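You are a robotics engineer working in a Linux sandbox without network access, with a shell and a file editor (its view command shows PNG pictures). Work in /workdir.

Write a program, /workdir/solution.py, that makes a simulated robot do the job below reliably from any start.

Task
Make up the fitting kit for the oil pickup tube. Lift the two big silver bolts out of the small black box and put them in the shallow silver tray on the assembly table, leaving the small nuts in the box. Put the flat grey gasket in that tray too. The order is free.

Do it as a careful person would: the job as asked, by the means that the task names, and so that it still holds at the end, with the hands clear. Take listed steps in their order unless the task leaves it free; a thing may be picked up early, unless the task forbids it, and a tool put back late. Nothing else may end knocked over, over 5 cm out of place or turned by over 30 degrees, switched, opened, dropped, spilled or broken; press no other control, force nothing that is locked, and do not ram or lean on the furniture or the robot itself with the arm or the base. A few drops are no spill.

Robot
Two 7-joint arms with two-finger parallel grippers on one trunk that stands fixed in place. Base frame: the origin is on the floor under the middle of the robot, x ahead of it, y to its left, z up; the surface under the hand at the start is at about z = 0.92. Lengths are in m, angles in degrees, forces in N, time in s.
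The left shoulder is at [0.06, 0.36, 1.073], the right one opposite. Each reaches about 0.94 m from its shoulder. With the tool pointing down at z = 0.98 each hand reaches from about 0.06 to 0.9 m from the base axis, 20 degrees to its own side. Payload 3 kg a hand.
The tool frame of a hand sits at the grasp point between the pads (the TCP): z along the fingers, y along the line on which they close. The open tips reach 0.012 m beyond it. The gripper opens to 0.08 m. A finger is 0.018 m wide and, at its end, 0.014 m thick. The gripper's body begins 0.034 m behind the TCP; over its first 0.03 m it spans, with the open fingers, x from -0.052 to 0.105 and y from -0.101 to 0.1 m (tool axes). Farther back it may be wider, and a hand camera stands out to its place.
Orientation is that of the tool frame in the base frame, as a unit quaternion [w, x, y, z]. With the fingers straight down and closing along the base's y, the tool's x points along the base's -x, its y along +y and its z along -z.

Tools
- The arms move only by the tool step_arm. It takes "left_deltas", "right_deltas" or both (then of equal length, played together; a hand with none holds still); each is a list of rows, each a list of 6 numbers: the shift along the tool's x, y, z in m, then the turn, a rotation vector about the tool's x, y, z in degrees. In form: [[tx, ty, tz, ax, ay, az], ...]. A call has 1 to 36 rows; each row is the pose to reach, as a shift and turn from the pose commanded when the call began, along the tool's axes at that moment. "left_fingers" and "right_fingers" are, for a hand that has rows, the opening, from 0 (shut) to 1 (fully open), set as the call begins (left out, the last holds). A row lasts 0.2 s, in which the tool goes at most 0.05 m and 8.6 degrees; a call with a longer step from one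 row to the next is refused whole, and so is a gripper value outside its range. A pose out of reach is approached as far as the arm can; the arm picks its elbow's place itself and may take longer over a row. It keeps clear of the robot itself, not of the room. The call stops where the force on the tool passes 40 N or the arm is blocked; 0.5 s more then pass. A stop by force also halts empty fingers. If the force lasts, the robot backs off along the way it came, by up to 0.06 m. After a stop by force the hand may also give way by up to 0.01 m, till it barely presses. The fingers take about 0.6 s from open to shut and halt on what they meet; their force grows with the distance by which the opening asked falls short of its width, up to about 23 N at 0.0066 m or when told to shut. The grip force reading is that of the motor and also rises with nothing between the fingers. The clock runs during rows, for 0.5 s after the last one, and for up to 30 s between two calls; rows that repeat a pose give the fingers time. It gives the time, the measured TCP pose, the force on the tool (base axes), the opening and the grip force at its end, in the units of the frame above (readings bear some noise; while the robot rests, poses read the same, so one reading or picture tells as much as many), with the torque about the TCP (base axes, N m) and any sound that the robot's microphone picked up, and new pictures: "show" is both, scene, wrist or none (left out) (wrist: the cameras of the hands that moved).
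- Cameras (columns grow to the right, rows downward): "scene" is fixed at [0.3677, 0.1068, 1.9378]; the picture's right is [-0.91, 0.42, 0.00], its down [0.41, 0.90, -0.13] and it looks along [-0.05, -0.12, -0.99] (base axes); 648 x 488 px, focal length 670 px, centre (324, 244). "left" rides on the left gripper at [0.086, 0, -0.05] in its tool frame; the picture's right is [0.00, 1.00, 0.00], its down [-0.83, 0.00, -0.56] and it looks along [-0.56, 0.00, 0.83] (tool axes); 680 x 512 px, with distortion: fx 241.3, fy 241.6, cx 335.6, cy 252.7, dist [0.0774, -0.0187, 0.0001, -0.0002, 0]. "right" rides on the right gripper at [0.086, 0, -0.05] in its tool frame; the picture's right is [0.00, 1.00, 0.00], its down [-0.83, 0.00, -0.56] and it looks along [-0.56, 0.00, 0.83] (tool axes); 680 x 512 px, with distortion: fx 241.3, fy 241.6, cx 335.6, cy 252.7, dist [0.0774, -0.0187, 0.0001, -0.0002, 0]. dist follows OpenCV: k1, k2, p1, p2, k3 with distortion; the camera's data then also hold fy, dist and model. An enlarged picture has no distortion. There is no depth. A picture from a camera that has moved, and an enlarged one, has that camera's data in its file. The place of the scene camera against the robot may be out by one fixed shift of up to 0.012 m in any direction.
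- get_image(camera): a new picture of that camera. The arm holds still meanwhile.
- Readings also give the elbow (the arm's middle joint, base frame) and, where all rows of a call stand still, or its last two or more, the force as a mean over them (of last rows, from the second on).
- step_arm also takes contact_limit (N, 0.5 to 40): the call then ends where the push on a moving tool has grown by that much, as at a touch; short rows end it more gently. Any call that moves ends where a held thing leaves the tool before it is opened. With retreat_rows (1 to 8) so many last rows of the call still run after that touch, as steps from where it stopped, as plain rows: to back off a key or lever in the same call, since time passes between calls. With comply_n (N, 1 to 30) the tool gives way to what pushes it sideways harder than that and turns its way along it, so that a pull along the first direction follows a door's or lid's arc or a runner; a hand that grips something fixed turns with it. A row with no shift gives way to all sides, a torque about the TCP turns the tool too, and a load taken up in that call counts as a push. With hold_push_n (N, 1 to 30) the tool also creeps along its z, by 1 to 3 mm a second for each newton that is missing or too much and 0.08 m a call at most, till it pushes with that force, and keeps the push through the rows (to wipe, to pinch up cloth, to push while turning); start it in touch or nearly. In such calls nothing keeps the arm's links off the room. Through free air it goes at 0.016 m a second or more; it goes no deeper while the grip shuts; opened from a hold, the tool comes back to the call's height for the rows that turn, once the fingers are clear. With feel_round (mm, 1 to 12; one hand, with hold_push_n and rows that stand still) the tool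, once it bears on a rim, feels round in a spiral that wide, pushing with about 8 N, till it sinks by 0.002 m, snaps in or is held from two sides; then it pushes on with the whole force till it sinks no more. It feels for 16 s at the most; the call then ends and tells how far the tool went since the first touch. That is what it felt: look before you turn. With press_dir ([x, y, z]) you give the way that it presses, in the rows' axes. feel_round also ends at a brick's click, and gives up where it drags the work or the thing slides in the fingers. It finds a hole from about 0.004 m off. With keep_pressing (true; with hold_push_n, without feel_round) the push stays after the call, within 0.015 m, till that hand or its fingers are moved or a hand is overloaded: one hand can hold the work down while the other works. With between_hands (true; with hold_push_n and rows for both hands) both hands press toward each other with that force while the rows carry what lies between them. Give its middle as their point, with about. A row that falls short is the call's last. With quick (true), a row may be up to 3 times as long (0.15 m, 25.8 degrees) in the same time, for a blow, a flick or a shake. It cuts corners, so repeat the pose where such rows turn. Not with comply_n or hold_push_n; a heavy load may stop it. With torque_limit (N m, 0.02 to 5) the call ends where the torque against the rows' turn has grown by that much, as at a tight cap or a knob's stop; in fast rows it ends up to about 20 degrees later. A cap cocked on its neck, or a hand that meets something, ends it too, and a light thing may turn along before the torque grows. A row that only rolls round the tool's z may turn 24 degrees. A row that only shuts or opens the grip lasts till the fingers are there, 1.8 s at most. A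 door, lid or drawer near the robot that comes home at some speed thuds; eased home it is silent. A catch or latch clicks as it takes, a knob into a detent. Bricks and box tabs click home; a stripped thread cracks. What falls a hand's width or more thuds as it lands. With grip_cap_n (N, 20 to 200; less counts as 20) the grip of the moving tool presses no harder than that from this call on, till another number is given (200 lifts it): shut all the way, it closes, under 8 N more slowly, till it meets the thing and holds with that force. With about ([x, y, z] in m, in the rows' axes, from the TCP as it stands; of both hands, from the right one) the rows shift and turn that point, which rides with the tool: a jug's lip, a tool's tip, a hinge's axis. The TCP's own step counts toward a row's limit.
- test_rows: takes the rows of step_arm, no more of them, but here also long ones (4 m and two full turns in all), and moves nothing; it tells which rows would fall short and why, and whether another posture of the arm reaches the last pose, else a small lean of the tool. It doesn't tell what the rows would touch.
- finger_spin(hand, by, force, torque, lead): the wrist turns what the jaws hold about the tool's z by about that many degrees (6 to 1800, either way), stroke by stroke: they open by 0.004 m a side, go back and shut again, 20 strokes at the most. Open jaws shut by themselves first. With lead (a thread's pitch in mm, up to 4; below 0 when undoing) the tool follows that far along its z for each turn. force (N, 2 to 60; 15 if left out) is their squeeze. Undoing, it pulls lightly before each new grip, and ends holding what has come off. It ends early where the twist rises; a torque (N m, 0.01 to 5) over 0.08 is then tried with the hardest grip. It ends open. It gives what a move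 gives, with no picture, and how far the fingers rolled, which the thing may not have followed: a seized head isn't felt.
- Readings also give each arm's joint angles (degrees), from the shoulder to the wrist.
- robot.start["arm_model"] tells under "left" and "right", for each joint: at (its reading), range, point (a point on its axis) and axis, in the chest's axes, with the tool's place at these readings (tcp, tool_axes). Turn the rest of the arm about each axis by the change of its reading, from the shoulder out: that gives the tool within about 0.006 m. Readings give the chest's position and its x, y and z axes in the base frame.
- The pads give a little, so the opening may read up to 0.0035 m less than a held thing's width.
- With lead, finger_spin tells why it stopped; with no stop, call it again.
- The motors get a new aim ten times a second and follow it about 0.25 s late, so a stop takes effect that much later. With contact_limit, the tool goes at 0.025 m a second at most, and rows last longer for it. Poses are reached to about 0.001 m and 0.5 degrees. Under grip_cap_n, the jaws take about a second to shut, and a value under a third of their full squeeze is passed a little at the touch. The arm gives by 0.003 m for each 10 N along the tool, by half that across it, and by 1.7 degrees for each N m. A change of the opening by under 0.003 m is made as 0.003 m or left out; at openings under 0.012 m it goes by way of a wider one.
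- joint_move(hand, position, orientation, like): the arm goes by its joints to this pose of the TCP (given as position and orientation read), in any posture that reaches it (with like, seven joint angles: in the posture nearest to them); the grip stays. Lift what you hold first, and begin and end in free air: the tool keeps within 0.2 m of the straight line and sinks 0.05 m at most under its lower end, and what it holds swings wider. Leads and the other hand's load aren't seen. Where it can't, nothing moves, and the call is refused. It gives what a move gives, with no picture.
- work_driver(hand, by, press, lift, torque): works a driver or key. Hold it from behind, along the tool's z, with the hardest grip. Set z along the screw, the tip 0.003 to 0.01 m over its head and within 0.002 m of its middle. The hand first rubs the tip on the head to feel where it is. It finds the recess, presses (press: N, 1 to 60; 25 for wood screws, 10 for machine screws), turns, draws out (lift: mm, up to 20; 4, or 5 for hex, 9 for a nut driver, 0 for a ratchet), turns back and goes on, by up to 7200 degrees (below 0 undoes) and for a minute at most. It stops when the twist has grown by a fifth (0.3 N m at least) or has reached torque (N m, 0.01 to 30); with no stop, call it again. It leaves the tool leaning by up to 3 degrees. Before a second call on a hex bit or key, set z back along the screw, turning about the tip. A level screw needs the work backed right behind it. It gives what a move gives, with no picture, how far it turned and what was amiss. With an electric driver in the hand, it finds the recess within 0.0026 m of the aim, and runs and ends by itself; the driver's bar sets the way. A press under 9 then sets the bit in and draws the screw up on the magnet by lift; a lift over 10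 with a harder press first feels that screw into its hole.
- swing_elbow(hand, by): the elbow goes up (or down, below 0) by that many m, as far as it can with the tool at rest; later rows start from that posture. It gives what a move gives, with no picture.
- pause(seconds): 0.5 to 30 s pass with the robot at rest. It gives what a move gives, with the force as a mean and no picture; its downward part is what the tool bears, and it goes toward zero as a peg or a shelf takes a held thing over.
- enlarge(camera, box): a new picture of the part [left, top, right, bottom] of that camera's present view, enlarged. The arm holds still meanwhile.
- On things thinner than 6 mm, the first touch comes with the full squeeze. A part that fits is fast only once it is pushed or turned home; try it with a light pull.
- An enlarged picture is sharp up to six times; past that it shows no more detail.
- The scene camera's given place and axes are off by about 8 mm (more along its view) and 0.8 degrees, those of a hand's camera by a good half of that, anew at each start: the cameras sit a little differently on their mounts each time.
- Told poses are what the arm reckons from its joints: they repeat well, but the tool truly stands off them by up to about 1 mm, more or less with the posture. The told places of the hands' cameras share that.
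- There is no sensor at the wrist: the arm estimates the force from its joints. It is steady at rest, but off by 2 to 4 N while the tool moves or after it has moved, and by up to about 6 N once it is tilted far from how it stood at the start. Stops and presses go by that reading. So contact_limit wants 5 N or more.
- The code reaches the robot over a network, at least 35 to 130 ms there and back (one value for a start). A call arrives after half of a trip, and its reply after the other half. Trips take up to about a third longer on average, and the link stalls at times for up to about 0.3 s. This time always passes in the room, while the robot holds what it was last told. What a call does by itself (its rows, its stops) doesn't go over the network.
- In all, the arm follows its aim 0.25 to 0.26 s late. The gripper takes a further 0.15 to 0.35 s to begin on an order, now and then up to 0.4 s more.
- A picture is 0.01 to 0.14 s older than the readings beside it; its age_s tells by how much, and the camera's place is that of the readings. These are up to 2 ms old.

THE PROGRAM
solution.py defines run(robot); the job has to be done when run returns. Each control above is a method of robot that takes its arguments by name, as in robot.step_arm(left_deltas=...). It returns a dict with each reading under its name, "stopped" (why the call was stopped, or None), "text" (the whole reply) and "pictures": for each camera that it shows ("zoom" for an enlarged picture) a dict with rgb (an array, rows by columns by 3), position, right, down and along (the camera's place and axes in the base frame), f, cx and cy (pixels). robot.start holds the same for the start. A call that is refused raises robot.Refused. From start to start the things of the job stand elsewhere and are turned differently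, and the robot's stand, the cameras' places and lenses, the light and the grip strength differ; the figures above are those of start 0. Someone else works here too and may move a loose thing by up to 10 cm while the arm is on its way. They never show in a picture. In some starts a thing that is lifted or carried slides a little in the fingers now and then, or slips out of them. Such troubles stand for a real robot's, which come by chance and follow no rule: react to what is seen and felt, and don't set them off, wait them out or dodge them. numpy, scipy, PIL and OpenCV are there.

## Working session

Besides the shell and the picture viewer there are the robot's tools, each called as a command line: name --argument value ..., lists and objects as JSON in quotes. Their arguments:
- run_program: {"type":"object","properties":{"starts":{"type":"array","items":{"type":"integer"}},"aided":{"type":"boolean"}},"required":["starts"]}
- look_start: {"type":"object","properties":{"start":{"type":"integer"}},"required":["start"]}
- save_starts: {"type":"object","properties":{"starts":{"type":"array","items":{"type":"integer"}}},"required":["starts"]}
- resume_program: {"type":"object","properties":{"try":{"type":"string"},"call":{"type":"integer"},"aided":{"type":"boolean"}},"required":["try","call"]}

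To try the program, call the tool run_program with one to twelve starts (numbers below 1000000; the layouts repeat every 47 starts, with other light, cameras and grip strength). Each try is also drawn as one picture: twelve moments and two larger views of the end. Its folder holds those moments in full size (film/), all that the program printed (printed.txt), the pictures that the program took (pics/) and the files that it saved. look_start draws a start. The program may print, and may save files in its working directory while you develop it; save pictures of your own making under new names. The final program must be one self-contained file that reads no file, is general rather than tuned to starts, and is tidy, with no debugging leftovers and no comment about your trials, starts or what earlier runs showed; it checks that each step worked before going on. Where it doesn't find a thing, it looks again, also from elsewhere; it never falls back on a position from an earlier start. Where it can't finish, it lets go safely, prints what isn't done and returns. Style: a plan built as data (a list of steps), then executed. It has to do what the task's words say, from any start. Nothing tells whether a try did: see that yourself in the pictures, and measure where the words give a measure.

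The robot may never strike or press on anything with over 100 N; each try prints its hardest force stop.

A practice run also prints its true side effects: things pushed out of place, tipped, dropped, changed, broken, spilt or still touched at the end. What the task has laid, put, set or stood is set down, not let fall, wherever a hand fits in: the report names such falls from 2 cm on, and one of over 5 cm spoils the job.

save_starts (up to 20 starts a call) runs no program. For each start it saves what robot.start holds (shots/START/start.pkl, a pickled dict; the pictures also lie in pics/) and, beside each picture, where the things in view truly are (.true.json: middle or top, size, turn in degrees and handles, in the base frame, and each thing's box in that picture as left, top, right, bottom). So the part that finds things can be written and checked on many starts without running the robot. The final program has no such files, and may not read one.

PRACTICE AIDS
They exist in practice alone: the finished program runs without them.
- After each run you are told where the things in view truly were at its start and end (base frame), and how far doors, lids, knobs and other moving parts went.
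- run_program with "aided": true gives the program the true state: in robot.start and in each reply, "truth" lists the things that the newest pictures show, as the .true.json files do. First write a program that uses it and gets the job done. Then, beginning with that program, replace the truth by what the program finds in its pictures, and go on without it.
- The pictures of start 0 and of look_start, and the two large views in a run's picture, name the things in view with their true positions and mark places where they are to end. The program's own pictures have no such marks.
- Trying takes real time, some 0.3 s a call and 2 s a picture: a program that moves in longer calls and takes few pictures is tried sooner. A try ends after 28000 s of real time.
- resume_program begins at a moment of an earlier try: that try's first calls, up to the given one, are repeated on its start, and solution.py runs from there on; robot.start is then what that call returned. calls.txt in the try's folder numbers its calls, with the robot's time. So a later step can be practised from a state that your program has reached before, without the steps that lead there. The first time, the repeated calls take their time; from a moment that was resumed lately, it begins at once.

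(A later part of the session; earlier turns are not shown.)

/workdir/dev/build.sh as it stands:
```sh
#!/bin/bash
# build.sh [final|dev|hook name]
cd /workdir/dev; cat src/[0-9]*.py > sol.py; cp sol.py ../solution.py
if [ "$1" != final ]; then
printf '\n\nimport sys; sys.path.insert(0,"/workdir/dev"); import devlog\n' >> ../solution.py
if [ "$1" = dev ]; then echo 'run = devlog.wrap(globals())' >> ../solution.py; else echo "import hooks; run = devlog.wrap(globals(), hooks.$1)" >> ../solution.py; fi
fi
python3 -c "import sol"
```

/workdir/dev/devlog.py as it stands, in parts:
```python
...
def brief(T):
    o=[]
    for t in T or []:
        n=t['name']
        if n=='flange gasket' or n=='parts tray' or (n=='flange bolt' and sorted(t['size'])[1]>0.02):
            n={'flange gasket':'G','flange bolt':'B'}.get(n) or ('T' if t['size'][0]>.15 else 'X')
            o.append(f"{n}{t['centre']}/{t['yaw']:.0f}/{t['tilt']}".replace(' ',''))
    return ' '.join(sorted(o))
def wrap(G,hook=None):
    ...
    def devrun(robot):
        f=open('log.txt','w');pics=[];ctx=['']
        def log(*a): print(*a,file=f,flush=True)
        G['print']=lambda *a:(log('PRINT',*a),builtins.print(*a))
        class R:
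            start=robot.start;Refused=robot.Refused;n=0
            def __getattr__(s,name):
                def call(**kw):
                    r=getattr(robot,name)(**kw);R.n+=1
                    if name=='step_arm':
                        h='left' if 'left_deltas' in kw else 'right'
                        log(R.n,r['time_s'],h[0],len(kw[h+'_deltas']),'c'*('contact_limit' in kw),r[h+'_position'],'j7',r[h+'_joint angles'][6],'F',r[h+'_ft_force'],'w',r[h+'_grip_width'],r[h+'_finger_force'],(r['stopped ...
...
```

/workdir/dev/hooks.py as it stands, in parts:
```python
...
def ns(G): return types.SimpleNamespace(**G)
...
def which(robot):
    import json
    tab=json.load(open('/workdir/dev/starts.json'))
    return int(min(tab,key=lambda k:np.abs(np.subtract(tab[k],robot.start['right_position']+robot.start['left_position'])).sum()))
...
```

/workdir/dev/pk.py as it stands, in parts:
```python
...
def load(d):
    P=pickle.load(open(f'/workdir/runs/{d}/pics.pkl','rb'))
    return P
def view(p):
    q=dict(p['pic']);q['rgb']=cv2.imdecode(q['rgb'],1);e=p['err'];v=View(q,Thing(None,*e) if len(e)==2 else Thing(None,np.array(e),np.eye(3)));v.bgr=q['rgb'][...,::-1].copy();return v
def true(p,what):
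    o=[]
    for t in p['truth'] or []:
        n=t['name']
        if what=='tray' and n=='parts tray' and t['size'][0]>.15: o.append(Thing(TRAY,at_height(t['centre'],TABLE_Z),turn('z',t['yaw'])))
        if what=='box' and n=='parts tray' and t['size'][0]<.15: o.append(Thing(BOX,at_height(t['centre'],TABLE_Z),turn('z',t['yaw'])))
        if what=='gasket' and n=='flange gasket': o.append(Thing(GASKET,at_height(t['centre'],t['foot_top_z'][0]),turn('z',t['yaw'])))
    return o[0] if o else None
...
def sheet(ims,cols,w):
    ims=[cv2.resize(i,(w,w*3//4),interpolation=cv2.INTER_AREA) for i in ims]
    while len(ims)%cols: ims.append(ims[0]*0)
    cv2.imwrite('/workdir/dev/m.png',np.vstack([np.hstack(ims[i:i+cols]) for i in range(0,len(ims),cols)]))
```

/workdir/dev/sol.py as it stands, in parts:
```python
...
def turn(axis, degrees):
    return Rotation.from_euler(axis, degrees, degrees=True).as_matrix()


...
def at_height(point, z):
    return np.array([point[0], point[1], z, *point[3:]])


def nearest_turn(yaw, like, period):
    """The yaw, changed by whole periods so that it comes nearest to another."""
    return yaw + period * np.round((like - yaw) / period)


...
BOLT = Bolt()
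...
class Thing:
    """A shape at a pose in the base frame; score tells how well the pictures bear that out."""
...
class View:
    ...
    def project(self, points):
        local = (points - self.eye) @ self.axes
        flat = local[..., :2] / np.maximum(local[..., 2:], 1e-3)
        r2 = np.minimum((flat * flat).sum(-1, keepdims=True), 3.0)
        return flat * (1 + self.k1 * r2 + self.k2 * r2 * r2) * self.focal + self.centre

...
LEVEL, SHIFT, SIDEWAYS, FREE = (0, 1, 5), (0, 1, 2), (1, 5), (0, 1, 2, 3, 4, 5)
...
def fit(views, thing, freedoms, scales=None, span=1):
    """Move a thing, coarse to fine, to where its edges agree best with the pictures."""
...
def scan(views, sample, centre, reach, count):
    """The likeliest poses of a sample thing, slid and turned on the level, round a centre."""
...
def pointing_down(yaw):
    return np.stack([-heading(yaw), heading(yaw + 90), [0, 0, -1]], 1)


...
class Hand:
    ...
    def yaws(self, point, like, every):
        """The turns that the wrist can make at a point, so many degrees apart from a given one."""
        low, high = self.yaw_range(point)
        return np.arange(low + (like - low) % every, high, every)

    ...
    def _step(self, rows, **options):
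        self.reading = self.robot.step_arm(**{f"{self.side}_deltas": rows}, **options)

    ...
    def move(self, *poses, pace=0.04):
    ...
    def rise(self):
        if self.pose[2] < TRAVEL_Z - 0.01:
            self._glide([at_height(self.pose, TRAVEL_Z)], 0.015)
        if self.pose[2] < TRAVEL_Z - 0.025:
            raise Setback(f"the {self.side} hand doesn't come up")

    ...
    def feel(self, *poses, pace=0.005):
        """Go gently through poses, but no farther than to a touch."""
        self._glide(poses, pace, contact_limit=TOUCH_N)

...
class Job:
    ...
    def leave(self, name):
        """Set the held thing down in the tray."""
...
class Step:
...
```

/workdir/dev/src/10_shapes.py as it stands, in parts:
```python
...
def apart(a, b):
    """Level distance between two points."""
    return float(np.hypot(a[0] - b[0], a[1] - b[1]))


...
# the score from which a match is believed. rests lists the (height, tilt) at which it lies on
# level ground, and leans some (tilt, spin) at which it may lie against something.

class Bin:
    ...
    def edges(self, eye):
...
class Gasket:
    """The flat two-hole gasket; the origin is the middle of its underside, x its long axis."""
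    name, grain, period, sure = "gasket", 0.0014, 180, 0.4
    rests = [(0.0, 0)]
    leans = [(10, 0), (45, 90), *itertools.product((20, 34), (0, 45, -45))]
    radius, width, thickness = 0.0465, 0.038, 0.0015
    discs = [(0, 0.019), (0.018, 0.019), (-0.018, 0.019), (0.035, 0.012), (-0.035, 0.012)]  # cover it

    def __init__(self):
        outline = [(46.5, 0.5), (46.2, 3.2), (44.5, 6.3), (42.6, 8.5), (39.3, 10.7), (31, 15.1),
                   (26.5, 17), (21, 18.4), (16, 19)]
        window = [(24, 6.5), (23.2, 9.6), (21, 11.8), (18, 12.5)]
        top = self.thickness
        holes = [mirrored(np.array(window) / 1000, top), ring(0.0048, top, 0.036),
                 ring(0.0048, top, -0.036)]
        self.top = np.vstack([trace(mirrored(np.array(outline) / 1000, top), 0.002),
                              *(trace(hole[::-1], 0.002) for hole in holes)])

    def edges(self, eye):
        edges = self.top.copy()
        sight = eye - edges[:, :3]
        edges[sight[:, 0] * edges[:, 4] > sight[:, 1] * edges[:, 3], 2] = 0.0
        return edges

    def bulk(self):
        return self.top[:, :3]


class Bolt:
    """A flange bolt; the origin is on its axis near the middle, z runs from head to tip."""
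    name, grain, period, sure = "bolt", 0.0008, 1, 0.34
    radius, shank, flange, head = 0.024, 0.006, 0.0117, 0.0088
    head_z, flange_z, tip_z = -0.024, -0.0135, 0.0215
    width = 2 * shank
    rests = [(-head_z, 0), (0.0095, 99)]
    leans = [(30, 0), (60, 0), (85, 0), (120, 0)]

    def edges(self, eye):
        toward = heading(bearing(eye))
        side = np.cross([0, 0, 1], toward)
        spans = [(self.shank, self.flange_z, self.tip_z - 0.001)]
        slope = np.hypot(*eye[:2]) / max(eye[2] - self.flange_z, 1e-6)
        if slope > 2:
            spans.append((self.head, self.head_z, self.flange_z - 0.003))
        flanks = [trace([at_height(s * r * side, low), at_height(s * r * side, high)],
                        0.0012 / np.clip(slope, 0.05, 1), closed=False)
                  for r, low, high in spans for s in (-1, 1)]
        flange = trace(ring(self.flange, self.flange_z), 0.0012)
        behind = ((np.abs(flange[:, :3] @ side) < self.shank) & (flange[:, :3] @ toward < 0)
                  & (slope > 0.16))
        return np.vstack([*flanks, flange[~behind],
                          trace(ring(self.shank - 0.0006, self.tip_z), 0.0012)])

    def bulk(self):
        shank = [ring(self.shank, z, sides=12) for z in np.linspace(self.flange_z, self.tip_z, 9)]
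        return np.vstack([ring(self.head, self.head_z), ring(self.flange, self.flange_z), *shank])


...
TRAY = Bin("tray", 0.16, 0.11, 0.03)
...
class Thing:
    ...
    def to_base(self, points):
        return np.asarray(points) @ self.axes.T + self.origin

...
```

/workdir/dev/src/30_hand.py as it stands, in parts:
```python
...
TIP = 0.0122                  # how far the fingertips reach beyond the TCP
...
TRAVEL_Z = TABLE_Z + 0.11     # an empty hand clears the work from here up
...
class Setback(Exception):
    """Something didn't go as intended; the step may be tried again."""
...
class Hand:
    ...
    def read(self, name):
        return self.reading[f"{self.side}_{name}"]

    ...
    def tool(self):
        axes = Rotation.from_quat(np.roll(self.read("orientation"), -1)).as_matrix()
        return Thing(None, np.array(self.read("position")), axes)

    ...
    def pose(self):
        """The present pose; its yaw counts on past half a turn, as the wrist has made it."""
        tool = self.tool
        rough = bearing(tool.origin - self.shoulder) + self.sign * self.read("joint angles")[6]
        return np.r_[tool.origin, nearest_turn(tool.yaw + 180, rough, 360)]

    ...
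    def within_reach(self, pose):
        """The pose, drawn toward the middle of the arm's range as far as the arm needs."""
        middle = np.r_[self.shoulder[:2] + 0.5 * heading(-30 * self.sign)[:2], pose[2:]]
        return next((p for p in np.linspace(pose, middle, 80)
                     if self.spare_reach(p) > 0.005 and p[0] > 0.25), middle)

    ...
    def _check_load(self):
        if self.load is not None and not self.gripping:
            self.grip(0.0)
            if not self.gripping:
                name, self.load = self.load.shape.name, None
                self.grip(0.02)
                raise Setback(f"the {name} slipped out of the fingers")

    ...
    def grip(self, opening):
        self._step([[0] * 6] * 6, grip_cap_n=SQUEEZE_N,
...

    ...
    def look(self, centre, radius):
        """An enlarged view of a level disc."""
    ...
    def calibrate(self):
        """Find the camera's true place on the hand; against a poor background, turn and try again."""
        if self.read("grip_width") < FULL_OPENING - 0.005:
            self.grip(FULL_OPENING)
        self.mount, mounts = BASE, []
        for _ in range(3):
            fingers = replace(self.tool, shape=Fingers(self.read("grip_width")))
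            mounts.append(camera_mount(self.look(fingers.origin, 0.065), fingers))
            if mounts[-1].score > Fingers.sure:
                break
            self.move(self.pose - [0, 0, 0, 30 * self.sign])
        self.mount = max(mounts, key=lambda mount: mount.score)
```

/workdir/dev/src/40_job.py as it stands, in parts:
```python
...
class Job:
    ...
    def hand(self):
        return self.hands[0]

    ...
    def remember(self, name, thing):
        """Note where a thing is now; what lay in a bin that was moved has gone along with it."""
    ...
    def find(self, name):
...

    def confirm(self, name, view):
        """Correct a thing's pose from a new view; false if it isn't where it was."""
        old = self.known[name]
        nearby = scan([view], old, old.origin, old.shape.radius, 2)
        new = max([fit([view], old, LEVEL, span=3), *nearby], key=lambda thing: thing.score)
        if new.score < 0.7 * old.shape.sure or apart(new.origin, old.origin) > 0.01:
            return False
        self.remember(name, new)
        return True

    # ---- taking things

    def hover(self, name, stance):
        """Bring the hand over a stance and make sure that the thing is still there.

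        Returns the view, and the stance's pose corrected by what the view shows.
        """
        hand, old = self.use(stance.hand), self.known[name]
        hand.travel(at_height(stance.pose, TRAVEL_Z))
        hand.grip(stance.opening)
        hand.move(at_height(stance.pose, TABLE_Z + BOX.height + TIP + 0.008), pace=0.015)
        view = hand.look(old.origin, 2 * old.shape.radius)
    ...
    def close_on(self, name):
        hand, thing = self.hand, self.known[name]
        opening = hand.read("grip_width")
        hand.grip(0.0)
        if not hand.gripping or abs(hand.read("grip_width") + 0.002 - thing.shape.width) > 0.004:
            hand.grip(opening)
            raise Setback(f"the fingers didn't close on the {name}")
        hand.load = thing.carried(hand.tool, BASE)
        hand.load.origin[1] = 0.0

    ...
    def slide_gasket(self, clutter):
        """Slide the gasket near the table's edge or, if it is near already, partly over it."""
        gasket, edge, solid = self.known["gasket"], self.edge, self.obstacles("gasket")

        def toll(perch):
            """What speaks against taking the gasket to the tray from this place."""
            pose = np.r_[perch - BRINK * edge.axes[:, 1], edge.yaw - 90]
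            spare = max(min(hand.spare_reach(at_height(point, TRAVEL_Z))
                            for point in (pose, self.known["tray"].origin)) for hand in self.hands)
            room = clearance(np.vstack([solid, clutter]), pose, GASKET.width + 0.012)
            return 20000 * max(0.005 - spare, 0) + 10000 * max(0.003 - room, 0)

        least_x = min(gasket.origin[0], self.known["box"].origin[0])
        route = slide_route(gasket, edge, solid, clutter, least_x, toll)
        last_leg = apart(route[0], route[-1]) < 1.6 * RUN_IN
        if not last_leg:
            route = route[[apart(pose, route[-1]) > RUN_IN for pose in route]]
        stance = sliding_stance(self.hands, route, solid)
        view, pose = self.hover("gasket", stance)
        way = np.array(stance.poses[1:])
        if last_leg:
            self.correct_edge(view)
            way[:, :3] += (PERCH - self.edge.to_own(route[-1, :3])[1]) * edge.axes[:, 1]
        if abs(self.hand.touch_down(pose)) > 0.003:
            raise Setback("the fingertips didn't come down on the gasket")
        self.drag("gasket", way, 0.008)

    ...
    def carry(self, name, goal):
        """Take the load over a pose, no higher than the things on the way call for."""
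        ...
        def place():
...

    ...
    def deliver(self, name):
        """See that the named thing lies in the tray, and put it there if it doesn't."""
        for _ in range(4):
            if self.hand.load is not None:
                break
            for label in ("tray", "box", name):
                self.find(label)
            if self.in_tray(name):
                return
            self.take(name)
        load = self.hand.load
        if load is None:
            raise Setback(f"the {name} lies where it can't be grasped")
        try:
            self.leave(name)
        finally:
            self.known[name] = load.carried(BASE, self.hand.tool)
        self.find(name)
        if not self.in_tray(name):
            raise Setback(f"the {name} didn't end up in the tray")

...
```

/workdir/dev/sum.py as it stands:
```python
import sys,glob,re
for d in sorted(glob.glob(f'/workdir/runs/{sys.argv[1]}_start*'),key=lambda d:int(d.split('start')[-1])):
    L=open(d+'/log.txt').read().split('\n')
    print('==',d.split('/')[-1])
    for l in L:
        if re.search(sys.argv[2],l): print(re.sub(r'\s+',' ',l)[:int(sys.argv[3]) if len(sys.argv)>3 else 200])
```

```bash
cd /workdir/dev; python3 - <<'EOF'
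import re
def sub(f,a,b):
    s=open('src/'+f).read();assert s.count(a)==1,(f,a,s.count(a));open('src/'+f,'w').write(s.replace(a,b))
sub('10_shapes.py','''# level ground, and leans some (tilt, spin) at which it may lie against something.
''','''# level ground, and leans some (tilt, spin) at which it may lie against something. To hold a shape,
# the fingers are told to close to its pinch.
''')
sub('10_shapes.py','''    radius, width, thickness = 0.0465, 0.038, 0.0015
''','''    radius, width, thickness = 0.0465, 0.038, 0.0015
    pinch = 0.033             # fingers that shut all the way could squirt the tapered plate out
''')
sub('10_shapes.py','''    width = 2 * shank
''','''    width, pinch = 2 * shank, 0.0
''')
sub('30_hand.py','''            self.grip(0.0)
            if not self.gripping:
                name, self.load = self.load.shape.name, None
                self.grip(0.02)
''','''            self.grip(self.load.shape.pinch)
            if not self.gripping:
                name, self.load = self.load.shape.name, None
''')
sub('40_job.py','''        hand.grip(0.0)
        if not hand.gripping''','''        hand.grip(thing.shape.pinch)
        if not hand.gripping''')
sub('40_job.py','''    def confirm(self, name, view):
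        """Correct a thing's pose from a new view; false if it isn't where it was."""
        old = self.known[name]
        nearby = scan([view], old, old.origin, old.shape.radius, 2)
        new = max([fit([view], old, LEVEL, span=3), *nearby], key=lambda thing: thing.score)
        if new.score < 0.7 * old.shape.sure or apart(new.origin, old.origin) > 0.01:
            return False
        self.remember(name, new)
        return True
''','''    def confirm(self, name, view):
        """Correct a thing's pose from a new view; false if it isn't where it was."""
        old = self.known[name]
        nearby = scan([view], old, old.origin, old.shape.radius, 2)
        new = max([fit([view], old, LEVEL, span=3), *nearby], key=lambda thing: thing.score)
        if new.score < 0.7 * old.shape.sure:
            return False
        self.remember(name, new)
        return apart(new.origin, old.origin) < 0.01

    def has_left(self, name, view):
        """Whether a hand's view shows a fair part of a thing's place, but not the thing."""
        old = self.known[name]
        pixels = view.project(old.edges(view.eye)[0])
        fingertips = view.project(self.hand.tool.to_base([0.009, 0, TIP]))
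        share = ((pixels > 0) & (pixels < [view.size[0], fingertips[1]])).all(1).mean()
        new = fit([view], old, LEVEL)
        print("DEV", name, round(share, 2), round(new.score / max(share, .01), 2), round(apart(new.origin, old.origin), 4))
        return share > 0.2 and (new.score < 0.6 * share * old.shape.sure
                                or apart(new.origin, old.origin) > 0.01)
''')
sub('40_job.py','''        view, pose = self.hover("gasket", stance)
        way = np.array''','''        view, pose = self.hover("gasket", stance)
        wide = self.hand.look(gasket.origin, 0.3)
        for name in ("tray", "box"):
            if self.has_left(name, wide):
                raise Setback(f"the {name} is no longer where it was")
        way = np.array''')
sub('40_job.py','''        for _ in range(3):
            middle = self.known["tray"].origin
            self.carry(name, hand.within_reach(np.r_[middle[:2], TRAVEL_Z, place().pose[3]]))
            if self.confirm("tray", hand.look(middle + [0, 0, TRAY.height], TRAY.radius + 0.01)):
                break
            self.find("tray")
''','''        for _ in range(4):
            tray = self.known["tray"]
            self.carry(name, hand.within_reach(np.r_[tray.origin[:2], TRAVEL_Z, place().pose[3]]))
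            if self.confirm("tray", hand.look(tray.origin + [0, 0, TRAY.height], TRAY.radius + 0.01)):
                break
            if self.known["tray"] is tray:        # not even seen nearby
                self.find("tray")
''')
EOF
sed -i "s/G\['print'\]=lambda \*a:(log('PRINT',\*a),builtins.print(\*a))/G['print']=lambda *a:(log('PRINT',*a),a[0]=='DEV' or builtins.print(*a))/" devlog.py; grep -n "G\['print'\]" devlog.py
```

```text
16:        G['print']=lambda *a:(log('PRINT',*a),a[0]=='DEV' or builtins.print(*a))
```

```bash
cd /workdir/dev; cat >> hooks.py <<'EOF'

def mishap(G,log):
    import json
    g=ns(G);J=g.Job;leave=J.leave;hover=J.hover;S={}
    def setup(s):
        S.update(json.load(open('/workdir/dev/scen.json'))[str(which(s.robot))]);log('EXP',S)
    def truth(s):
        import devlog
        log('EXP truth',devlog.brief(s.robot.get_image(camera=s.hand.side)['truth']))
    def myleave(s,name):
        q=S.get(name.split()[-1])
        if not q: return leave(s,name)
        m=q.pop(0);h=s.hand;log('EXP do',name,m)
        if m[0]=='ok': return leave(s,name)
        if m[0]=='fake':
            s.known['tray']=g.replace(s.known['tray'],origin=s.known['tray'].origin+[m[1],m[2],0]);return leave(s,name)
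        ref=s.known[m[0]] if m[0] in('tray','box') else g.Thing(None,s.known['box'].origin,np.eye(3))
        if m[0]=='tray': ref=g.replace(ref,axes=g.turn('z',g.nearest_turn(ref.yaw,0,180)))
        p=ref.to_base([m[1],m[2],0]);ys=h.yaws(p,ref.yaw+m[3],180);yaw=ys[np.argmin(abs(ys-h.pose[3]))]
        pose=np.r_[(p-g.pointing_down(yaw)@h.load.origin)[:2],1.03,yaw]
        h.move(g.at_height(h.pose,1.03),pose)
        if name=='gasket': h.feel(g.at_height(pose,m[4] if len(m)>4 else .935))
        else:
            h._step([[0,0,0,0,-8*i,0] for i in range(1,7)])
            up=h.tool.axes.T@[0,0,m[4]-1.03];h._step([[*(up*i/4),0,0,0] for i in range(1,5)],contact_limit=8)
        h.load=None;h.grip(h.read('grip_width')+(.008 if name=='gasket' else .018))
        if name!='gasket': h._step([[*(-up*i/4),0,0,0] for i in range(1,5)]);h._step([[0,0,0,0,8*i,0] for i in range(1,7)])
        h.rise();truth(s)
        if len(m)>5: h.move(h.pose+[m[5],m[6],0,0])
        raise g.Setback('DEV mishap')
    def myhover(s,name,st):
        q=S.get('hover')
        if q:
            m=q.pop(0);log('EXP hover',m)
            if m:
                d=np.array([m[1],m[2],0]);s.known[m[0]]=g.replace(s.known[m[0]],origin=s.known[m[0]].origin+d)
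                if m[0]==name: st.poses=[p+np.r_[d,0] for p in st.poses]
        return hover(s,name,st)
    J.leave=myleave;J.hover=myhover
    def only(step):
        def act(s,*a):
            if step.title=='check the kit' and not S.get('check'): return
            if not a or a[0].split()[-1] in S: step.action(s,*a)
        return g.Step(step.title,act,step.arguments)
    G['PLAN'][:]=[g.Step('setup',setup)]+[only(x) for x in G['PLAN']]
    G['attempt'].__defaults__=(7,)
EOF
cat > scen.json <<'EOF'
{"0":{"gasket":[["tray",0.0,0.035,90,0.965],["tray",0.06,0.0,0,0.965],["fake",0.05,0.04]]},
 "2":{"gasket":[["tray",0.0,-0.075,90,0.965],["abs",0.2,0.27,60,0.935,0,-0.2]],"hover":[["gasket",0.05,0.07]]},
 "3":{"bolt":[["box",0.02,0.02,0,1.0],["abs",0.13,0.05,0,0.96],["ok"],["box",-0.035,-0.035,40,1.0],["tray",0,0.03,0,0.975]]}}
EOF
./build.sh mishap; python3 - <<'EOF'
import json,glob
for s in range(37):
    T={}
    for f in glob.glob(f'/workdir/shots/{s}/pics/*.true.json'):
        d=json.load(open(f));d=d if isinstance(d,list) else d.get('things',d)
        for t in d:
            if t['name']=='parts tray': T['T' if t['size'][0]>.15 else 'X']=(t['centre'][:2],round(t['yaw']))
            if t['name']=='flange gasket': T['G']=(t['centre'][:2],round(t['yaw']))
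    print(s,' '.join(f"{k}{T[k][0]}/{T[k][1]}".replace(' ','') for k in 'XTG' if k in T),end=' | ' if s%2==0 else '\n')
EOF
```

```text
0 X[0.34,0.0]/-90 T[0.436,0.183]/46 G[0.578,-0.2]/119 | 1 X[0.39,0.0]/-90 T[0.561,0.193]/120 G[0.671,-0.139]/145
2 X[0.39,0.0]/-90 T[0.445,0.185]/-139 G[0.576,-0.112]/-5 | 3 X[0.39,0.0]/-90 T[0.538,0.204]/-34 G[0.586,-0.103]/-10
4 X[0.44,0.0]/-90 T[0.536,0.179]/-29 G[0.778,-0.163]/-151 | 5 X[0.34,0.05]/-90 T[0.544,-0.063]/-6 G[0.678,-0.12]/123
6 X[0.34,0.05]/-90 T[0.482,0.012]/80 G[0.696,-0.093]/78 | 7 X[0.39,0.0]/-90 T[0.558,0.0]/-84 G[0.544,-0.162]/-23
8 X[0.44,0.0]/-90 T[0.544,-0.15]/7 G[0.768,-0.098]/-76 | 9 X[0.34,0.0]/-90 T[0.535,-0.171]/-118 G[0.683,-0.147]/-129
10 X[0.39,0.0]/-90 T[0.58,0.005]/-97 G[0.563,-0.194]/74 | 11 X[0.44,0.05]/-90 T[0.61,0.03]/0 G[0.598,-0.094]/-82
12 X[0.39,0.05]/-90 T[0.545,0.116]/-80 G[0.722,-0.151]/139 | 13 X[0.39,0.0]/-90 T[0.592,-0.144]/20 G[0.746,-0.195]/-58
14 X[0.39,0.05]/-90 T[0.585,-0.121]/-108 G[0.728,-0.135]/-23 | 15 T[0.505,0.237]/-149 G[0.692,-0.153]/154
16 X[0.34,0.05]/-90 T[0.517,0.198]/-95 G[0.571,-0.127]/-21 | 17 X[0.44,-0.05]/-90 T[0.598,0.128]/176 G[0.585,-0.193]/11
18 X[0.39,0.0]/-90 T[0.536,-0.179]/164 G[0.703,-0.145]/8 | 19 X[0.34,-0.05]/-90 T[0.548,-0.165]/51 G[0.677,-0.243]/-91
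20 X[0.39,0.0]/-90 T[0.56,-0.02]/0 G[0.642,-0.162]/-76 | 21 X[0.44,0.0]/-90 T[0.608,0.064]/-77 G[0.768,-0.148]/118
22 X[0.34,0.0]/-90 T[0.51,0.193]/47 G[0.653,-0.135]/39 | 23 T[0.419,0.241]/180 G[0.683,-0.043]/155
24 X[0.39,0.0]/-90 T[0.56,0.125]/-157 G[0.713,-0.197]/-164 | 25 X[0.39,0.0]/-90 T[0.603,-0.155]/-42 G[0.741,-0.206]/-96
26 X[0.44,0.0]/-90 T[0.642,-0.173]/100 G[0.806,-0.167]/-114 | 27 X[0.39,-0.05]/-90 T[0.462,-0.225]/134 G[0.627,-0.25]/-94
28 X[0.44,0.0]/-90 T[0.608,0.192]/44 G[0.696,-0.201]/-179 | 29 X[0.44,-0.05]/-90 T[0.611,0.114]/-67 G[0.65,-0.187]/-13
30 X[0.44,0.0]/-90 T[0.598,-0.12]/-66 G[0.754,-0.181]/-61 | 31 X[0.44,0.05]/-90 T[0.544,-0.141]/-170 G[0.656,0.013]/-79
32 X[0.39,0.0]/-90 T[0.535,-0.033]/-92 G[0.692,-0.101]/63 | 33 X[0.39,0.0]/-90 T[0.548,-0.108]/-82 G[0.723,-0.194]/83
34 X[0.39,0.0]/-90 T[0.615,-0.157]/68 G[0.744,-0.188]/-77 | 35 X[0.39,0.0]/-90 T[0.509,-0.202]/3 G[0.56,-0.024]/151
36 X[0.39,-0.05]/-90 T[0.555,0.129]/116 G[0.573,-0.24]/122 | 
```

run_program --starts '[0,2,3]' --aided true

```text
start 0: the program ran to its end; ended at 364 s after 146 calls; force stops 0; side effects: none; picture: runs/021_start0/film.png
truly, at the start (base frame, m): flange bolt middle [0.365, -0.03, 0.947], turned -90.0 degrees; parts tray middle [0.436, 0.183, 0.935], turned 46.0 degrees; flange bolt middle [0.315, 0.03, 0.947], turned -90.0 degrees; flange gasket middle [0.578, -0.2, 0.921], turned 119.0 degrees; nut middle [0.305, -0.035, 0.928], turned -90.0 degrees; nut middle [0.375, 0.035, 0.928], turned -90.0 degrees; nut middle [0.34, 0.0, 0.928], turned -90.0 degrees; empty plastic bag middle [0.656, 0.012, 0.925], its own corners [[0.611, 0.058, 0.938], [0.587, 0.03, 0.923], [0.696, -0.044, 0.92], [0.725, -0.006, 0.922]],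 71% lying open; oil pickup tube middle [0.795, -0.073, 0.938], turned -90.0 degrees; parts tray middle [0.34, 0.0, 0.947], turned -90.0 degrees; sponge middle [0.535, 0.5, 0.936]; long flange bolt middle [0.878, -0.149, 0.945], turned -56.0 degrees; long flange bolt middle [0.879, -0.133, 0.945], turned -67.0 degrees; long flange bolt middle [0.88, -0.117, 0.945], turned -81.0 degrees; long flange bolt middle [0.879, -0.102, 0.945], turned -76.0 degrees; dead blow mallet middle [0.734, 0.433, 0.951], turned -89.0 degrees
truly, at the end (base frame, m): flange bolt middle [0.365, -0.03, 0.947], turned -90.0 degrees; parts tray middle [0.44, 0.185, 0.935], turned 46.0 degrees; flange bolt middle [0.315, 0.03, 0.947], turned -90.0 degrees; flange gasket middle [0.442, 0.192, 0.925], turned 135.0 degrees; nut middle [0.305, -0.035, 0.928], turned -90.0 degrees; nut middle [0.375, 0.035, 0.928], turned -90.0 degrees; nut middle [0.34, 0.0, 0.928], turned -90.0 degrees; sponge middle [0.535, 0.5, 0.936]; fuel injector middle [0.525, 0.73, 0.995], turned -90.0 degrees; piston middle [0.62, 0.62, 0.972], turned -70.0 degrees; tappet middle [0.607, 0.71, 0.947], turned -90.0 degrees; tappet middle [0.611, 0.755, 0.947], turned -90.0 degrees
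put the gasket in the tray: DEV mishap
put the gasket in the tray: there is no way for a hand to draw the gasket clear
put the gasket in the tray: there is no way for a hand to draw the gasket clear
put the gasket in the tray: there is no way for a hand to draw the gasket clear
put the gasket in the tray: there is no way for a hand to draw the gasket clear

start 2: the program ran to its end; ended at 279 s after 180 calls; force stops 0; side effects: none; picture: runs/021_start2/film.png
truly, at the start (base frame, m): flange bolt middle [0.415, -0.03, 0.947], turned -90.0 degrees; parts tray middle [0.445, 0.185, 0.935], turned -139.0 degrees; flange bolt middle [0.365, 0.03, 0.947], turned -90.0 degrees; flange gasket middle [0.576, -0.112, 0.921], turned -5.0 degrees; nut middle [0.355, -0.035, 0.928], turned -90.0 degrees; nut middle [0.425, 0.035, 0.928], turned -90.0 degrees; nut middle [0.39, 0.0, 0.928], turned -90.0 degrees; empty plastic bag middle [0.706, 0.012, 0.925], its own corners [[0.661, 0.058, 0.938], [0.637, 0.03, 0.923], [0.746, -0.044, 0.92], [0.775, -0.006, 0.922]], 71% lying open; oil pickup tube middle [0.845, -0.073, 0.938], turned -90.0 degrees; sponge middle [0.585, 0.5, 0.936]; dead blow mallet middle [0.784, 0.433, 0.951], turned -89.0 degrees; parts tray middle [0.39, 0.0, 0.947], turned -90.0 degrees; seal bag middle [0.731, 0.094, 0.923], turned -90.0 degrees; long flange bolt middle [0.929, -0.133, 0.945], turned -67.0 degrees; long flange bolt middle [0.928, -0.149, 0.945], turned -56.0 degrees; long flange bolt middle [0.93, -0.117, 0.945], turned -81.0 degrees
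truly, at the end (base frame, m): flange bolt middle [0.415, -0.03, 0.947], turned -90.0 degrees; parts tray middle [0.445, 0.185, 0.935], turned -139.0 degrees; flange bolt middle [0.365, 0.03, 0.947], turned -90.0 degrees; flange gasket middle [0.522, 0.061, 0.921], turned -31.0 degrees; nut middle [0.355, -0.035, 0.928], turned -90.0 degrees; nut middle [0.425, 0.035, 0.928], turned -90.0 degrees; nut middle [0.39, 0.0, 0.928], turned -90.0 degrees; sponge middle [0.585, 0.5, 0.936]; piston middle [0.67, 0.62, 0.972], turned -70.0 degrees; tappet middle [0.657, 0.71, 0.947], turned -90.0 degrees
put the gasket in the tray: the gasket is no longer where it was
put the gasket in the tray: DEV mishap
put the gasket in the tray: there is no way for a hand to slide the gasket
put the gasket in the tray: there is no way for a hand to slide the gasket
put the gasket in the tray: there is no way for a hand to slide the gasket
put the gasket in the tray: there is no way for a hand to slide the gasket
put the gasket in the tray: there is no way for a hand to slide the gasket
Not done: put the gasket in the tray

start 3: the program ran to its end; ended at 1014 s after 354 calls; force stops 0; side effects: bolt was dropped, not set down; flange bolt was let fall 5 cm into its place; picture: runs/021_start3/film.png
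truly, at the start (base frame, m): flange bolt middle [0.415, -0.03, 0.947], turned -90.0 degrees; parts tray middle [0.538, 0.204, 0.935], turned -34.0 degrees; flange bolt middle [0.365, 0.03, 0.947], turned -90.0 degrees; flange gasket middle [0.586, -0.103, 0.921], turned -10.0 degrees; nut middle [0.355, -0.035, 0.928], turned -90.0 degrees; nut middle [0.425, 0.035, 0.928], turned -90.0 degrees; nut middle [0.39, 0.0, 0.928], turned -90.0 degrees; parts tray middle [0.39, 0.0, 0.947], turned -90.0 degrees; empty plastic bag middle [0.706, 0.012, 0.925], its own corners [[0.661, 0.058, 0.938], [0.637, 0.03, 0.923], [0.746, -0.044, 0.92], [0.775, -0.006, 0.922]], 71% lying open; sponge middle [0.585, 0.5, 0.936]; oil pickup tube middle [0.845, -0.073, 0.938], turned -90.0 degrees; seal bag middle [0.731, 0.094, 0.923], turned -90.0 degrees; dead blow mallet middle [0.784, 0.433, 0.951], turned -89.0 degrees
truly, at the end (base frame, m): flange bolt middle [0.539, 0.203, 0.933], turned -88.0 degrees; parts tray middle [0.538, 0.204, 0.935], turned -34.0 degrees; flange bolt middle [0.371, 0.013, 0.934], turned 12.0 degrees; flange gasket middle [0.586, -0.103, 0.921], turned -10.0 degrees; nut middle [0.354, -0.035, 0.928], turned -90.0 degrees; nut middle [0.424, 0.035, 0.928], turned -90.0 degrees; nut middle [0.389, 0.0, 0.928], turned -90.0 degrees; sponge middle [0.585, 0.5, 0.936]; fuel injector middle [0.575, 0.73, 0.995], turned -90.0 degrees; piston middle [0.67, 0.62, 0.972], turned -70.0 degrees; tappet middle [0.657, 0.71, 0.947], turned -90.0 degrees
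put the first bolt in the tray: DEV mishap
put the first bolt in the tray: the first bolt is no longer where it was
put the first bolt in the tray: the hand met something on its way down to the first bolt
put the first bolt in the tray: the hand met something on its way down to the first bolt
put the first bolt in the tray: the hand met something on its way down to the first bolt
put the first bolt in the tray: the first bolt is no longer where it was
put the first bolt in the tray: the first bolt is no longer where it was
Not done: put the first bolt in the tray
put the second bolt in the tray: DEV mishap
put the second bolt in the tray: the second bolt didn't end up in the tray
put the second bolt in the tray: there is no way for a hand to draw the bolt clear
put the second bolt in the tray: there is no way for a hand to draw the bolt clear
put the second bolt in the tray: there is no way for a hand to draw the bolt clear
put the second bolt in the tray: the right hand falls short of [ 0.526  0.192  1.09  49.792]
put the second bolt in the tray: the right hand falls short of [ 0.526  0.192  1.09  49.792]
Not done: put the second bolt in the tray
```

```bash
cd /workdir; python3 dev/sum.py 021 'EXP|PRINT|inspect (gas|fir|sec)|freeing|bolt_st|sliding|False' 190
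```

```text
== 021_start0
EXP {'gasket': [['tray', 0.0, 0.035, 90, 0.965], ['tray', 0.06, 0.0, 0, 0.965], ['fake', 0.05, 0.04]]}
 > sliding_stance [right left] = r [0.5784,-0.2002,0.9337]/29 (7, '[0.5782,-0.2393,0.9337]/-0') open 0.030 merit 7.2901 (0.0s)
PRINT DEV tray 0.0 0.0 0.0
PRINT DEV box 0.0 0.0 0.0
EXP do gasket ['tray', 0.0, 0.035, 90, 0.965]
EXP truth B[0.315,0.03,0.947]/-90/0 B[0.365,-0.03,0.947]/-90/0 G[0.416,0.201,0.941]/132/21 T[0.436,0.183,0.935]/46/0 X[0.34,0.0,0.947]/-90/0
PRINT put the gasket in the tray: DEV mishap
PRINT put the gasket in the tray: there is no way for a hand to draw the gasket clear
 > freeing_stance right = r [0.4917,0.2100,0.9525]/33 (3, '[0.4842,0.1970,0.9525]/33') open 0.000 merit -0.9192 (0.2s)
 > freeing_stance right = r [0.4395,0.1766,0.9411]/-47 (3, '[0.4654,0.1616,0.9411]/-47') open 0.000 merit -0.8572 (0.3s)
 > freeing_stance right = r [0.4473,0.1729,0.9415]/-47 (3, '[0.4773,0.1729,0.9415]/-47') open 0.000 merit -0.8628 (0.3s)
PRINT put the gasket in the tray: there is no way for a hand to draw the gasket clear
PRINT put the gasket in the tray: there is no way for a hand to draw the gasket clear
PRINT put the gasket in the tray: there is no way for a hand to draw the gasket clear
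 > freeing_stance right = r [0.4653,0.1765,0.9416]/-46 (3, '[0.4653,0.1615,0.9416]/-46') open 0.000 merit -0.8621 (0.2s)
== 021_start2
EXP {'gasket': [['tray', 0.0, -0.075, 90, 0.965], ['abs', 0.2, 0.27, 60, 0.935, 0, -0.2]], 'hover': [['gasket', 0.05, 0.07]]}
 > sliding_stance [right left] = r [0.5756,-0.1117,0.9337]/85 (15, '[0.5759,-0.2061,0.9337]/3') open 0.030 merit 15.2665 (0.0s)
EXP hover ['gasket', 0.05, 0.07]
 > confirm gasket pic9 = False [0.6256,-0.0416,0.92]/175/0:0.75 (0.3s)
PRINT put the gasket in the tray: the gasket is no longer where it was
 > sliding_stance [right left] = r [0.5762,-0.1120,0.9337]/85 (15, '[0.5766,-0.2065,0.9337]/3') open 0.030 merit 15.2665 (0.0s)
PRINT DEV tray 0.0 14.26 0.0036
PRINT DEV box 0.08 4.29 0.0025
 > sliding_stance [right left] = r [0.5774,-0.2067,0.9337]/2 (6, '[0.5776,-0.2366,0.9337]/0') open 0.030 merit 6.2999 (0.0s)
PRINT DEV tray 0.0 0.0 0.0
PRINT DEV box 0.0 0.0 0.0
EXP do gasket ['tray', 0.0, -0.075, 90, 0.965]
EXP truth B[0.365,0.03,0.947]/-90/0 B[0.415,-0.03,0.947]/-90/0 G[0.498,0.125,0.94]/-48/24 T[0.445,0.185,0.935]/-139/0 X[0.39,0.0,0.947]/-90/0
PRINT put the gasket in the tray: DEV mishap
 > freeing_stance right = r [0.5193,0.0999,0.9380]/162 (3, '[0.5418,0.0610,0.9380]/162') open 0.000 merit -0.8293 (0.2s)
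 > sliding_stance [right left] = l [0.5086,0.1033,0.9337]/-136 (7, '[0.5227,0.0649,0.9337]/-121') open 0.030 merit 6.7321 (0.0s)
PRINT DEV tray 0.47 0.76 0.0005
PRINT DEV box 0.0 32.84 0.0036
 > sliding_stance [left right] = l [0.5234,0.0668,0.9337]/-121 (2, '[0.5234,0.0633,0.9337]/-121') open 0.030 merit 2.3000 (0.0s)
PRINT DEV tray 0.4 0.57 0.0032
PRINT DEV box 0.04 8.05 0.0027
 > sliding_stance [left right] = l [0.5233,0.0645,0.9337]/-121 (2, '[0.5234,0.0610,0.9337]/-121') open 0.030 merit 2.2999 (0.0s)
PRINT DEV tray 0.4 0.53 0.0014
PRINT DEV box 0.05 5.46 0.0051
 > sliding_stance [left right] = l [0.5232,0.0636,0.9337]/-120 (2, '[0.5232,0.0601,0.9337]/-120') open 0.030 merit 2.2998 (0.0s)
PRINT DEV tray 0.39 0.5 0.0032
PRINT DEV box 0.05 5.69 0.0049
PRINT put the gasket in the tray: there is no way for a hand to slide the gasket
PRINT put the gasket in the tray: there is no way for a hand to slide the gasket
PRINT put the gasket in the tray: there is no way for a hand to slide the gasket
PRINT put the gasket in the tray: there is no way for a hand to slide the gasket
PRINT put the gasket in the tray: there is no way for a hand to slide the gasket
PRINT Not done: put the gasket in the tray
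== 021_start3
EXP {'bolt': [['box', 0.02, 0.02, 0, 1.0], ['abs', 0.13, 0.05, 0, 0.96], ['ok'], ['box', -0.035, -0.035, 40, 1.0], ['tray', 0, 0.03, 0, 0.975]]}
 > bolt_stance right = r [0.3653,0.0301,0.9645]/50 open 0.026 merit 0.0052 (0.0s)
EXP do first bolt ['box', 0.02, 0.02, 0, 1.0]
EXP truth B[0.371,0.013,0.934]/11/99 B[0.415,-0.03,0.947]/-90/0 G[0.586,-0.103,0.921]/-10/0 T[0.538,0.204,0.935]/-34/0 X[0.39,0.0,0.947]/-90/0
PRINT put the first bolt in the tray: DEV mishap
 > bolt_stance right = r [0.8418,-0.2960,0.9399]/-55 open 0.026 merit 0.0130 (0.0s)
 > confirm first bolt pic52 = False [0.8386,-0.3142,0.9359]/-72/133:0.36 (0.4s)
PRINT put the first bolt in the tray: the first bolt is no longer where it was
 > bolt_stance right = r [0.8414,-0.2966,0.9403]/-56 open 0.026 merit 0.0130 (0.0s)
PRINT put the first bolt in the tray: the hand met something on its way down to the first bolt
 > bolt_stance right = r [0.8398,-0.2996,0.9432]/-69 open 0.026 merit 0.0129 (0.0s)
PRINT put the first bolt in the tray: the hand met something on its way down to the first bolt
 > bolt_stance right = r [0.8390,-0.2986,0.9434]/-68 open 0.026 merit 0.0129 (0.0s)
PRINT put the first bolt in the tray: the hand met something on its way down to the first bolt
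 > bolt_stance right = r [0.8410,-0.2972,0.9399]/-59 open 0.026 merit 0.0130 (0.0s)
 > confirm first bolt pic72 = False [0.8376,-0.3142,0.9359]/-76/131:0.39 (0.4s)
PRINT put the first bolt in the tray: the first bolt is no longer where it was
 > bolt_stance right = r [0.8422,-0.2966,0.9385]/-55 open 0.026 merit 0.0130 (0.0s)
 > confirm first bolt pic77 = False [0.8382,-0.3156,0.9345]/-74/133:0.38 (0.4s)
PRINT put the first bolt in the tray: the first bolt is no longer where it was
PRINT Not done: put the first bolt in the tray
 > bolt_stance right = r [0.4153,-0.0293,0.9645]/45 open 0.026 merit 0.0055 (0.0s)
EXP do second bolt ['abs', 0.13, 0.05, 0, 0.96]
EXP truth B[0.371,0.013,0.934]/12/99 B[0.491,0.049,0.93]/-81/99 G[0.586,-0.103,0.921]/-10/0 T[0.538,0.204,0.935]/-34/0 X[0.389,0.0,0.947]/-90/0
PRINT put the second bolt in the tray: DEV mishap
 > bolt_stance right = r [0.4899,0.0500,0.9420]/0 open 0.026 merit 0.0062 (0.0s)
EXP do second bolt ['ok']
PRINT put the second bolt in the tray: the second bolt didn't end up in the tray
 > bolt_stance right = None (0.0s)
PRINT put the second bolt in the tray: there is no way for a hand to draw the bolt clear
 > bolt_stance right = None (0.0s)
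PRINT put the second bolt in the tray: there is no way for a hand to draw the bolt clear
 > bolt_stance right = None (0.0s)
PRINT put the second bolt in the tray: there is no way for a hand to draw the bolt clear
PRINT put the second bolt in the tray: the right hand falls short of [ 0.526 0.192 1.09 49.792]
PRINT put the second bolt in the tray: the right hand falls short of [ 0.526 0.192 1.09 49.792]
PRINT Not done: put the second bolt in the tray
```

```bash
cd /workdir; grep -E "candidates (first|second)" runs/021_start3/log.txt | sed 's/  */ /g' | cut -c1-200 | awk 'NR<=8 || (NR>=52 && NR<=80)'
```

```text
(no output)
```

```bash
cd /workdir; ls -la runs/021_start3 | head; wc -l runs/021_start3/log.txt; python3 dev/sum.py 021 'candidates +(first|second)|EXP truth' 190 | sed -n '/start3/,$p' > /tmp/c.txt; wc -l /tmp/c.txt; sed -n 1,9p /tmp/c.txt; grep -n "EXP truth" /tmp/c.txt | cut -c1-20
```

```text
total 64120
drwxr-xr-x  4 agent agent     4096 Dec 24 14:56 .
drwxr-xr-x 62 agent agent     4096 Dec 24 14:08 ..
-rw-r--r--  1 agent agent     7142 Jan  1  1970 calls.txt
drwxr-xr-x  2 agent agent     4096 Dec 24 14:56 film
-rw-r--r--  1 agent agent  1400103 Jan  1  1970 film.png
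-rw-r--r--  1 agent agent    76146 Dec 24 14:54 log.txt
drwxr-xr-x  2 agent agent    12288 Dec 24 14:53 pics
-rw-r--r--  1 agent agent 64081525 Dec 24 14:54 pics.pkl
-rw-r--r--  1 agent agent     1166 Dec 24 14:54 printed.txt
610 runs/021_start3/log.txt
112 /tmp/c.txt
== 021_start3
 > candidates first bolt [pic5 pic6] [3.905e-01 5.000e-04 9.200e-01] 0.080 = [[0.3653,0.0301,0.948]/1/0:0.51 [0.4157,-0.0295,0.948]/14/0:0.50 [0.4597,0.0521,0.9295]/85/99:0.21 [0.3515,-0.032
EXP truth B[0.371,0.013,0.934]/11/99 B[0.415,-0.03,0.947]/-90/0 G[0.586,-0.103,0.921]/-10/0 T[0.538,0.204,0.935]/-34/0 X[0.39,0.0,0.947]/-90/0
 > candidates first bolt [pic11 pic12] [3.905e-01 5.000e-04 9.200e-01] 0.080 = [[0.3739,0.0123,0.9335]/-87/99:0.27 [0.3415,-0.0393,0.9335]/-89/99:0.20 [0.4213,0.0325,0.948]/-4/0:0.18 [0.3861
 > candidates first bolt [pic11 pic12] [3.905e-01 5.000e-04 9.200e-01] 0.080 = [[0.3739,0.0123,0.9335]/-87/99:0.27 [0.4535,-0.0441,0.9434]/108/55:0.23 [0.3415,-0.0393,0.9335]/-89/99:0.20 [0.
 > candidates first bolt [pic13 pic14] [3.905e-01 5.000e-04 9.200e-01] 0.080 = [[0.3741,0.0119,0.9335]/-87/99:0.25 [0.3415,-0.0393,0.9335]/-89/99:0.19 [0.4485,-0.0389,0.9295]/-85/99:0.17 [0.
 > candidates first bolt [pic13 pic14] [3.905e-01 5.000e-04 9.200e-01] 0.080 = [[0.3741,0.0119,0.9335]/-87/99:0.25 [0.4533,-0.0435,0.943]/101/64:0.22 [0.4459,-0.0299,0.9421]/-82/122:0.20 [0.
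 > candidates first bolt [pic15 pic16] [0.538 0.205 0.92 ] 0.080 = [[0.4594,0.2204,0.9335]/-125/99:0.23 [0.5202,0.2812,0.9295]/128/99:0.22 [0.4624,0.1812,0.9295]/-34/99:0.18 [0.4772,0.1714,0
 > candidates first bolt [pic15 pic16] [0.538 0.205 0.92 ] 0.080 = [[0.6152,0.2112,0.9428]/164/65:0.27 [0.5192,0.279,0.9382]/152/81:0.25 [0.459,0.2146,0.9444]/46/56:0.24 [0.4676,0.178,0.9473
3:EXP truth B[0.371,
56:EXP truth B[0.371
```

```bash
cd /workdir/dev; sed -n 57,64p /tmp/c.txt | cut -c1-150; cat > t5.py <<'EOF'
from pk import *
P=load('021_start3')
print([t for t in P[11]['truth'] if t['name']=='flange bolt'])
import re
ids=[11,12]+[int(x) for l in open('/tmp/c.txt').read().split('\n')[56:62] for x in re.findall(r'pic(\d+)',l)]
ids=list(dict.fromkeys(ids))[:6];print(ids)
ims=[]
for i in ids:
    v=view(P[i]);B=[t for t in P[i]['truth'] if t['name']=='flange bolt' and t['tilt']>50]
    c=min(B,key=lambda t:np.linalg.norm(v.project(np.array(t['centre']))-v.size/2))['centre'];print(i,c)
    c=np.array(c);z=.9335 if c[2]>.932 else .9295
    t=scan([v],Thing(BOLT,at_height(c,z),turn('y',99)),c,.01,4)[0];print(t.origin.round(4),round(t.score,2))
    x,y=v.project(c).astype(int);r=80;raw=cv2.resize(v.bgr[max(0,y-r*3//4):y+r*3//4,max(0,x-r):x+r],None,fx=4,fy=4,interpolation=cv2.INTER_CUBIC)
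    for p in v.project(t.edges(v.eye)[0]): cv2.circle(raw,tuple(((p-[x-r,y-r*3//4]+.5)*4).astype(int)),1,(0,0,255),-1)
    ims.append(raw)
sheet(ims,3,520)
EOF
python3 t5.py
```

```text
 > candidates second bolt [pic86 pic87] [0.5211 0.0504 1.0656] 0.080 = [[0.4899,0.05,0.9295]/-180/99:0.27 [0.5475,0.1172,0.9295]/-24/99:0.22 [0.4457,0
 > candidates second bolt [pic86 pic87] [0.5211 0.0504 1.0656] 0.080 = [[0.4899,0.05,0.9295]/-180/99:0.27 [0.5509,0.1078,0.9409]/2/131:0.25 [0.4457,0.
 > candidates second bolt [pic88 pic89] [0.3895 0.001 0.92 ] 0.080 = [[0.3731,0.0122,0.9335]/-87/99:0.28 [0.3859,-0.0022,0.948]/-5/0:0.18 [0.3503,-0.0
 > candidates second bolt [pic88 pic89] [0.3895 0.001 0.92 ] 0.080 = [[0.3731,0.0122,0.9335]/-87/99:0.28 [0.4179,0.0284,0.9492]/-106/31:0.20 [0.4443,-
 > candidates second bolt [pic90 pic91] [0.5375 0.205 0.92 ] 0.080 = [[0.4599,0.221,0.9335]/-125/99:0.24 [0.5227,0.279,0.9295]/141/99:0.24 [0.5085,0.1
 > candidates second bolt [pic90 pic91] [0.5375 0.205 0.92 ] 0.080 = [[0.6143,0.2106,0.9442]/167/61:0.29 [0.4599,0.221,0.9335]/-125/99:0.24 [0.5227,0.
 > candidates second bolt [pic92] [0.5211 0.0504 1.0656] 0.160 = [[0.4903,0.0496,0.9295]/-180/99:0.42 [0.3927,-0.0044,0.948]/6/0:0.32 [0.4489,-0.041,0
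 > candidates second bolt [pic93 pic94] [0.4903 0.0496 0.9295] 0.080 = [[0.4899,0.05,0.9295]/-180/99:0.36 [0.5319,0.1272,0.9295]/139/99:0.21 [0.4241,0
[{'name': 'flange bolt', 'centre': [0.415, -0.03, 0.947], 'size': [0.024, 0.022, 0.046], 'yaw': -90.0, 'tilt': 0, 'foot_top_z': [0.924, 0.969]}, {'name': 'flange bolt', 'centre': [0.371, 0.013, 0.934], 'size': [0.024, 0.022, 0.046], 'yaw': 11.0, 'tilt': 99, 'foot_top_z': [0.914, 0.953]}]
[11, 12, 86, 87, 88, 89]
11 [0.371, 0.013, 0.934]
[0.3748 0.0224 0.9335] 0.26
12 [0.371, 0.013, 0.934]
[0.374  0.0122 0.9335] 0.31
86 [0.491, 0.049, 0.93]
[0.4902 0.0498 0.9295] 0.33
87 [0.491, 0.049, 0.93]
[0.4898 0.0502 0.9295] 0.26
88 [0.371, 0.013, 0.934]
[0.373  0.0122 0.9335] 0.25
89 [0.371, 0.013, 0.934]
[0.369  0.0122 0.9335] 0.32
```

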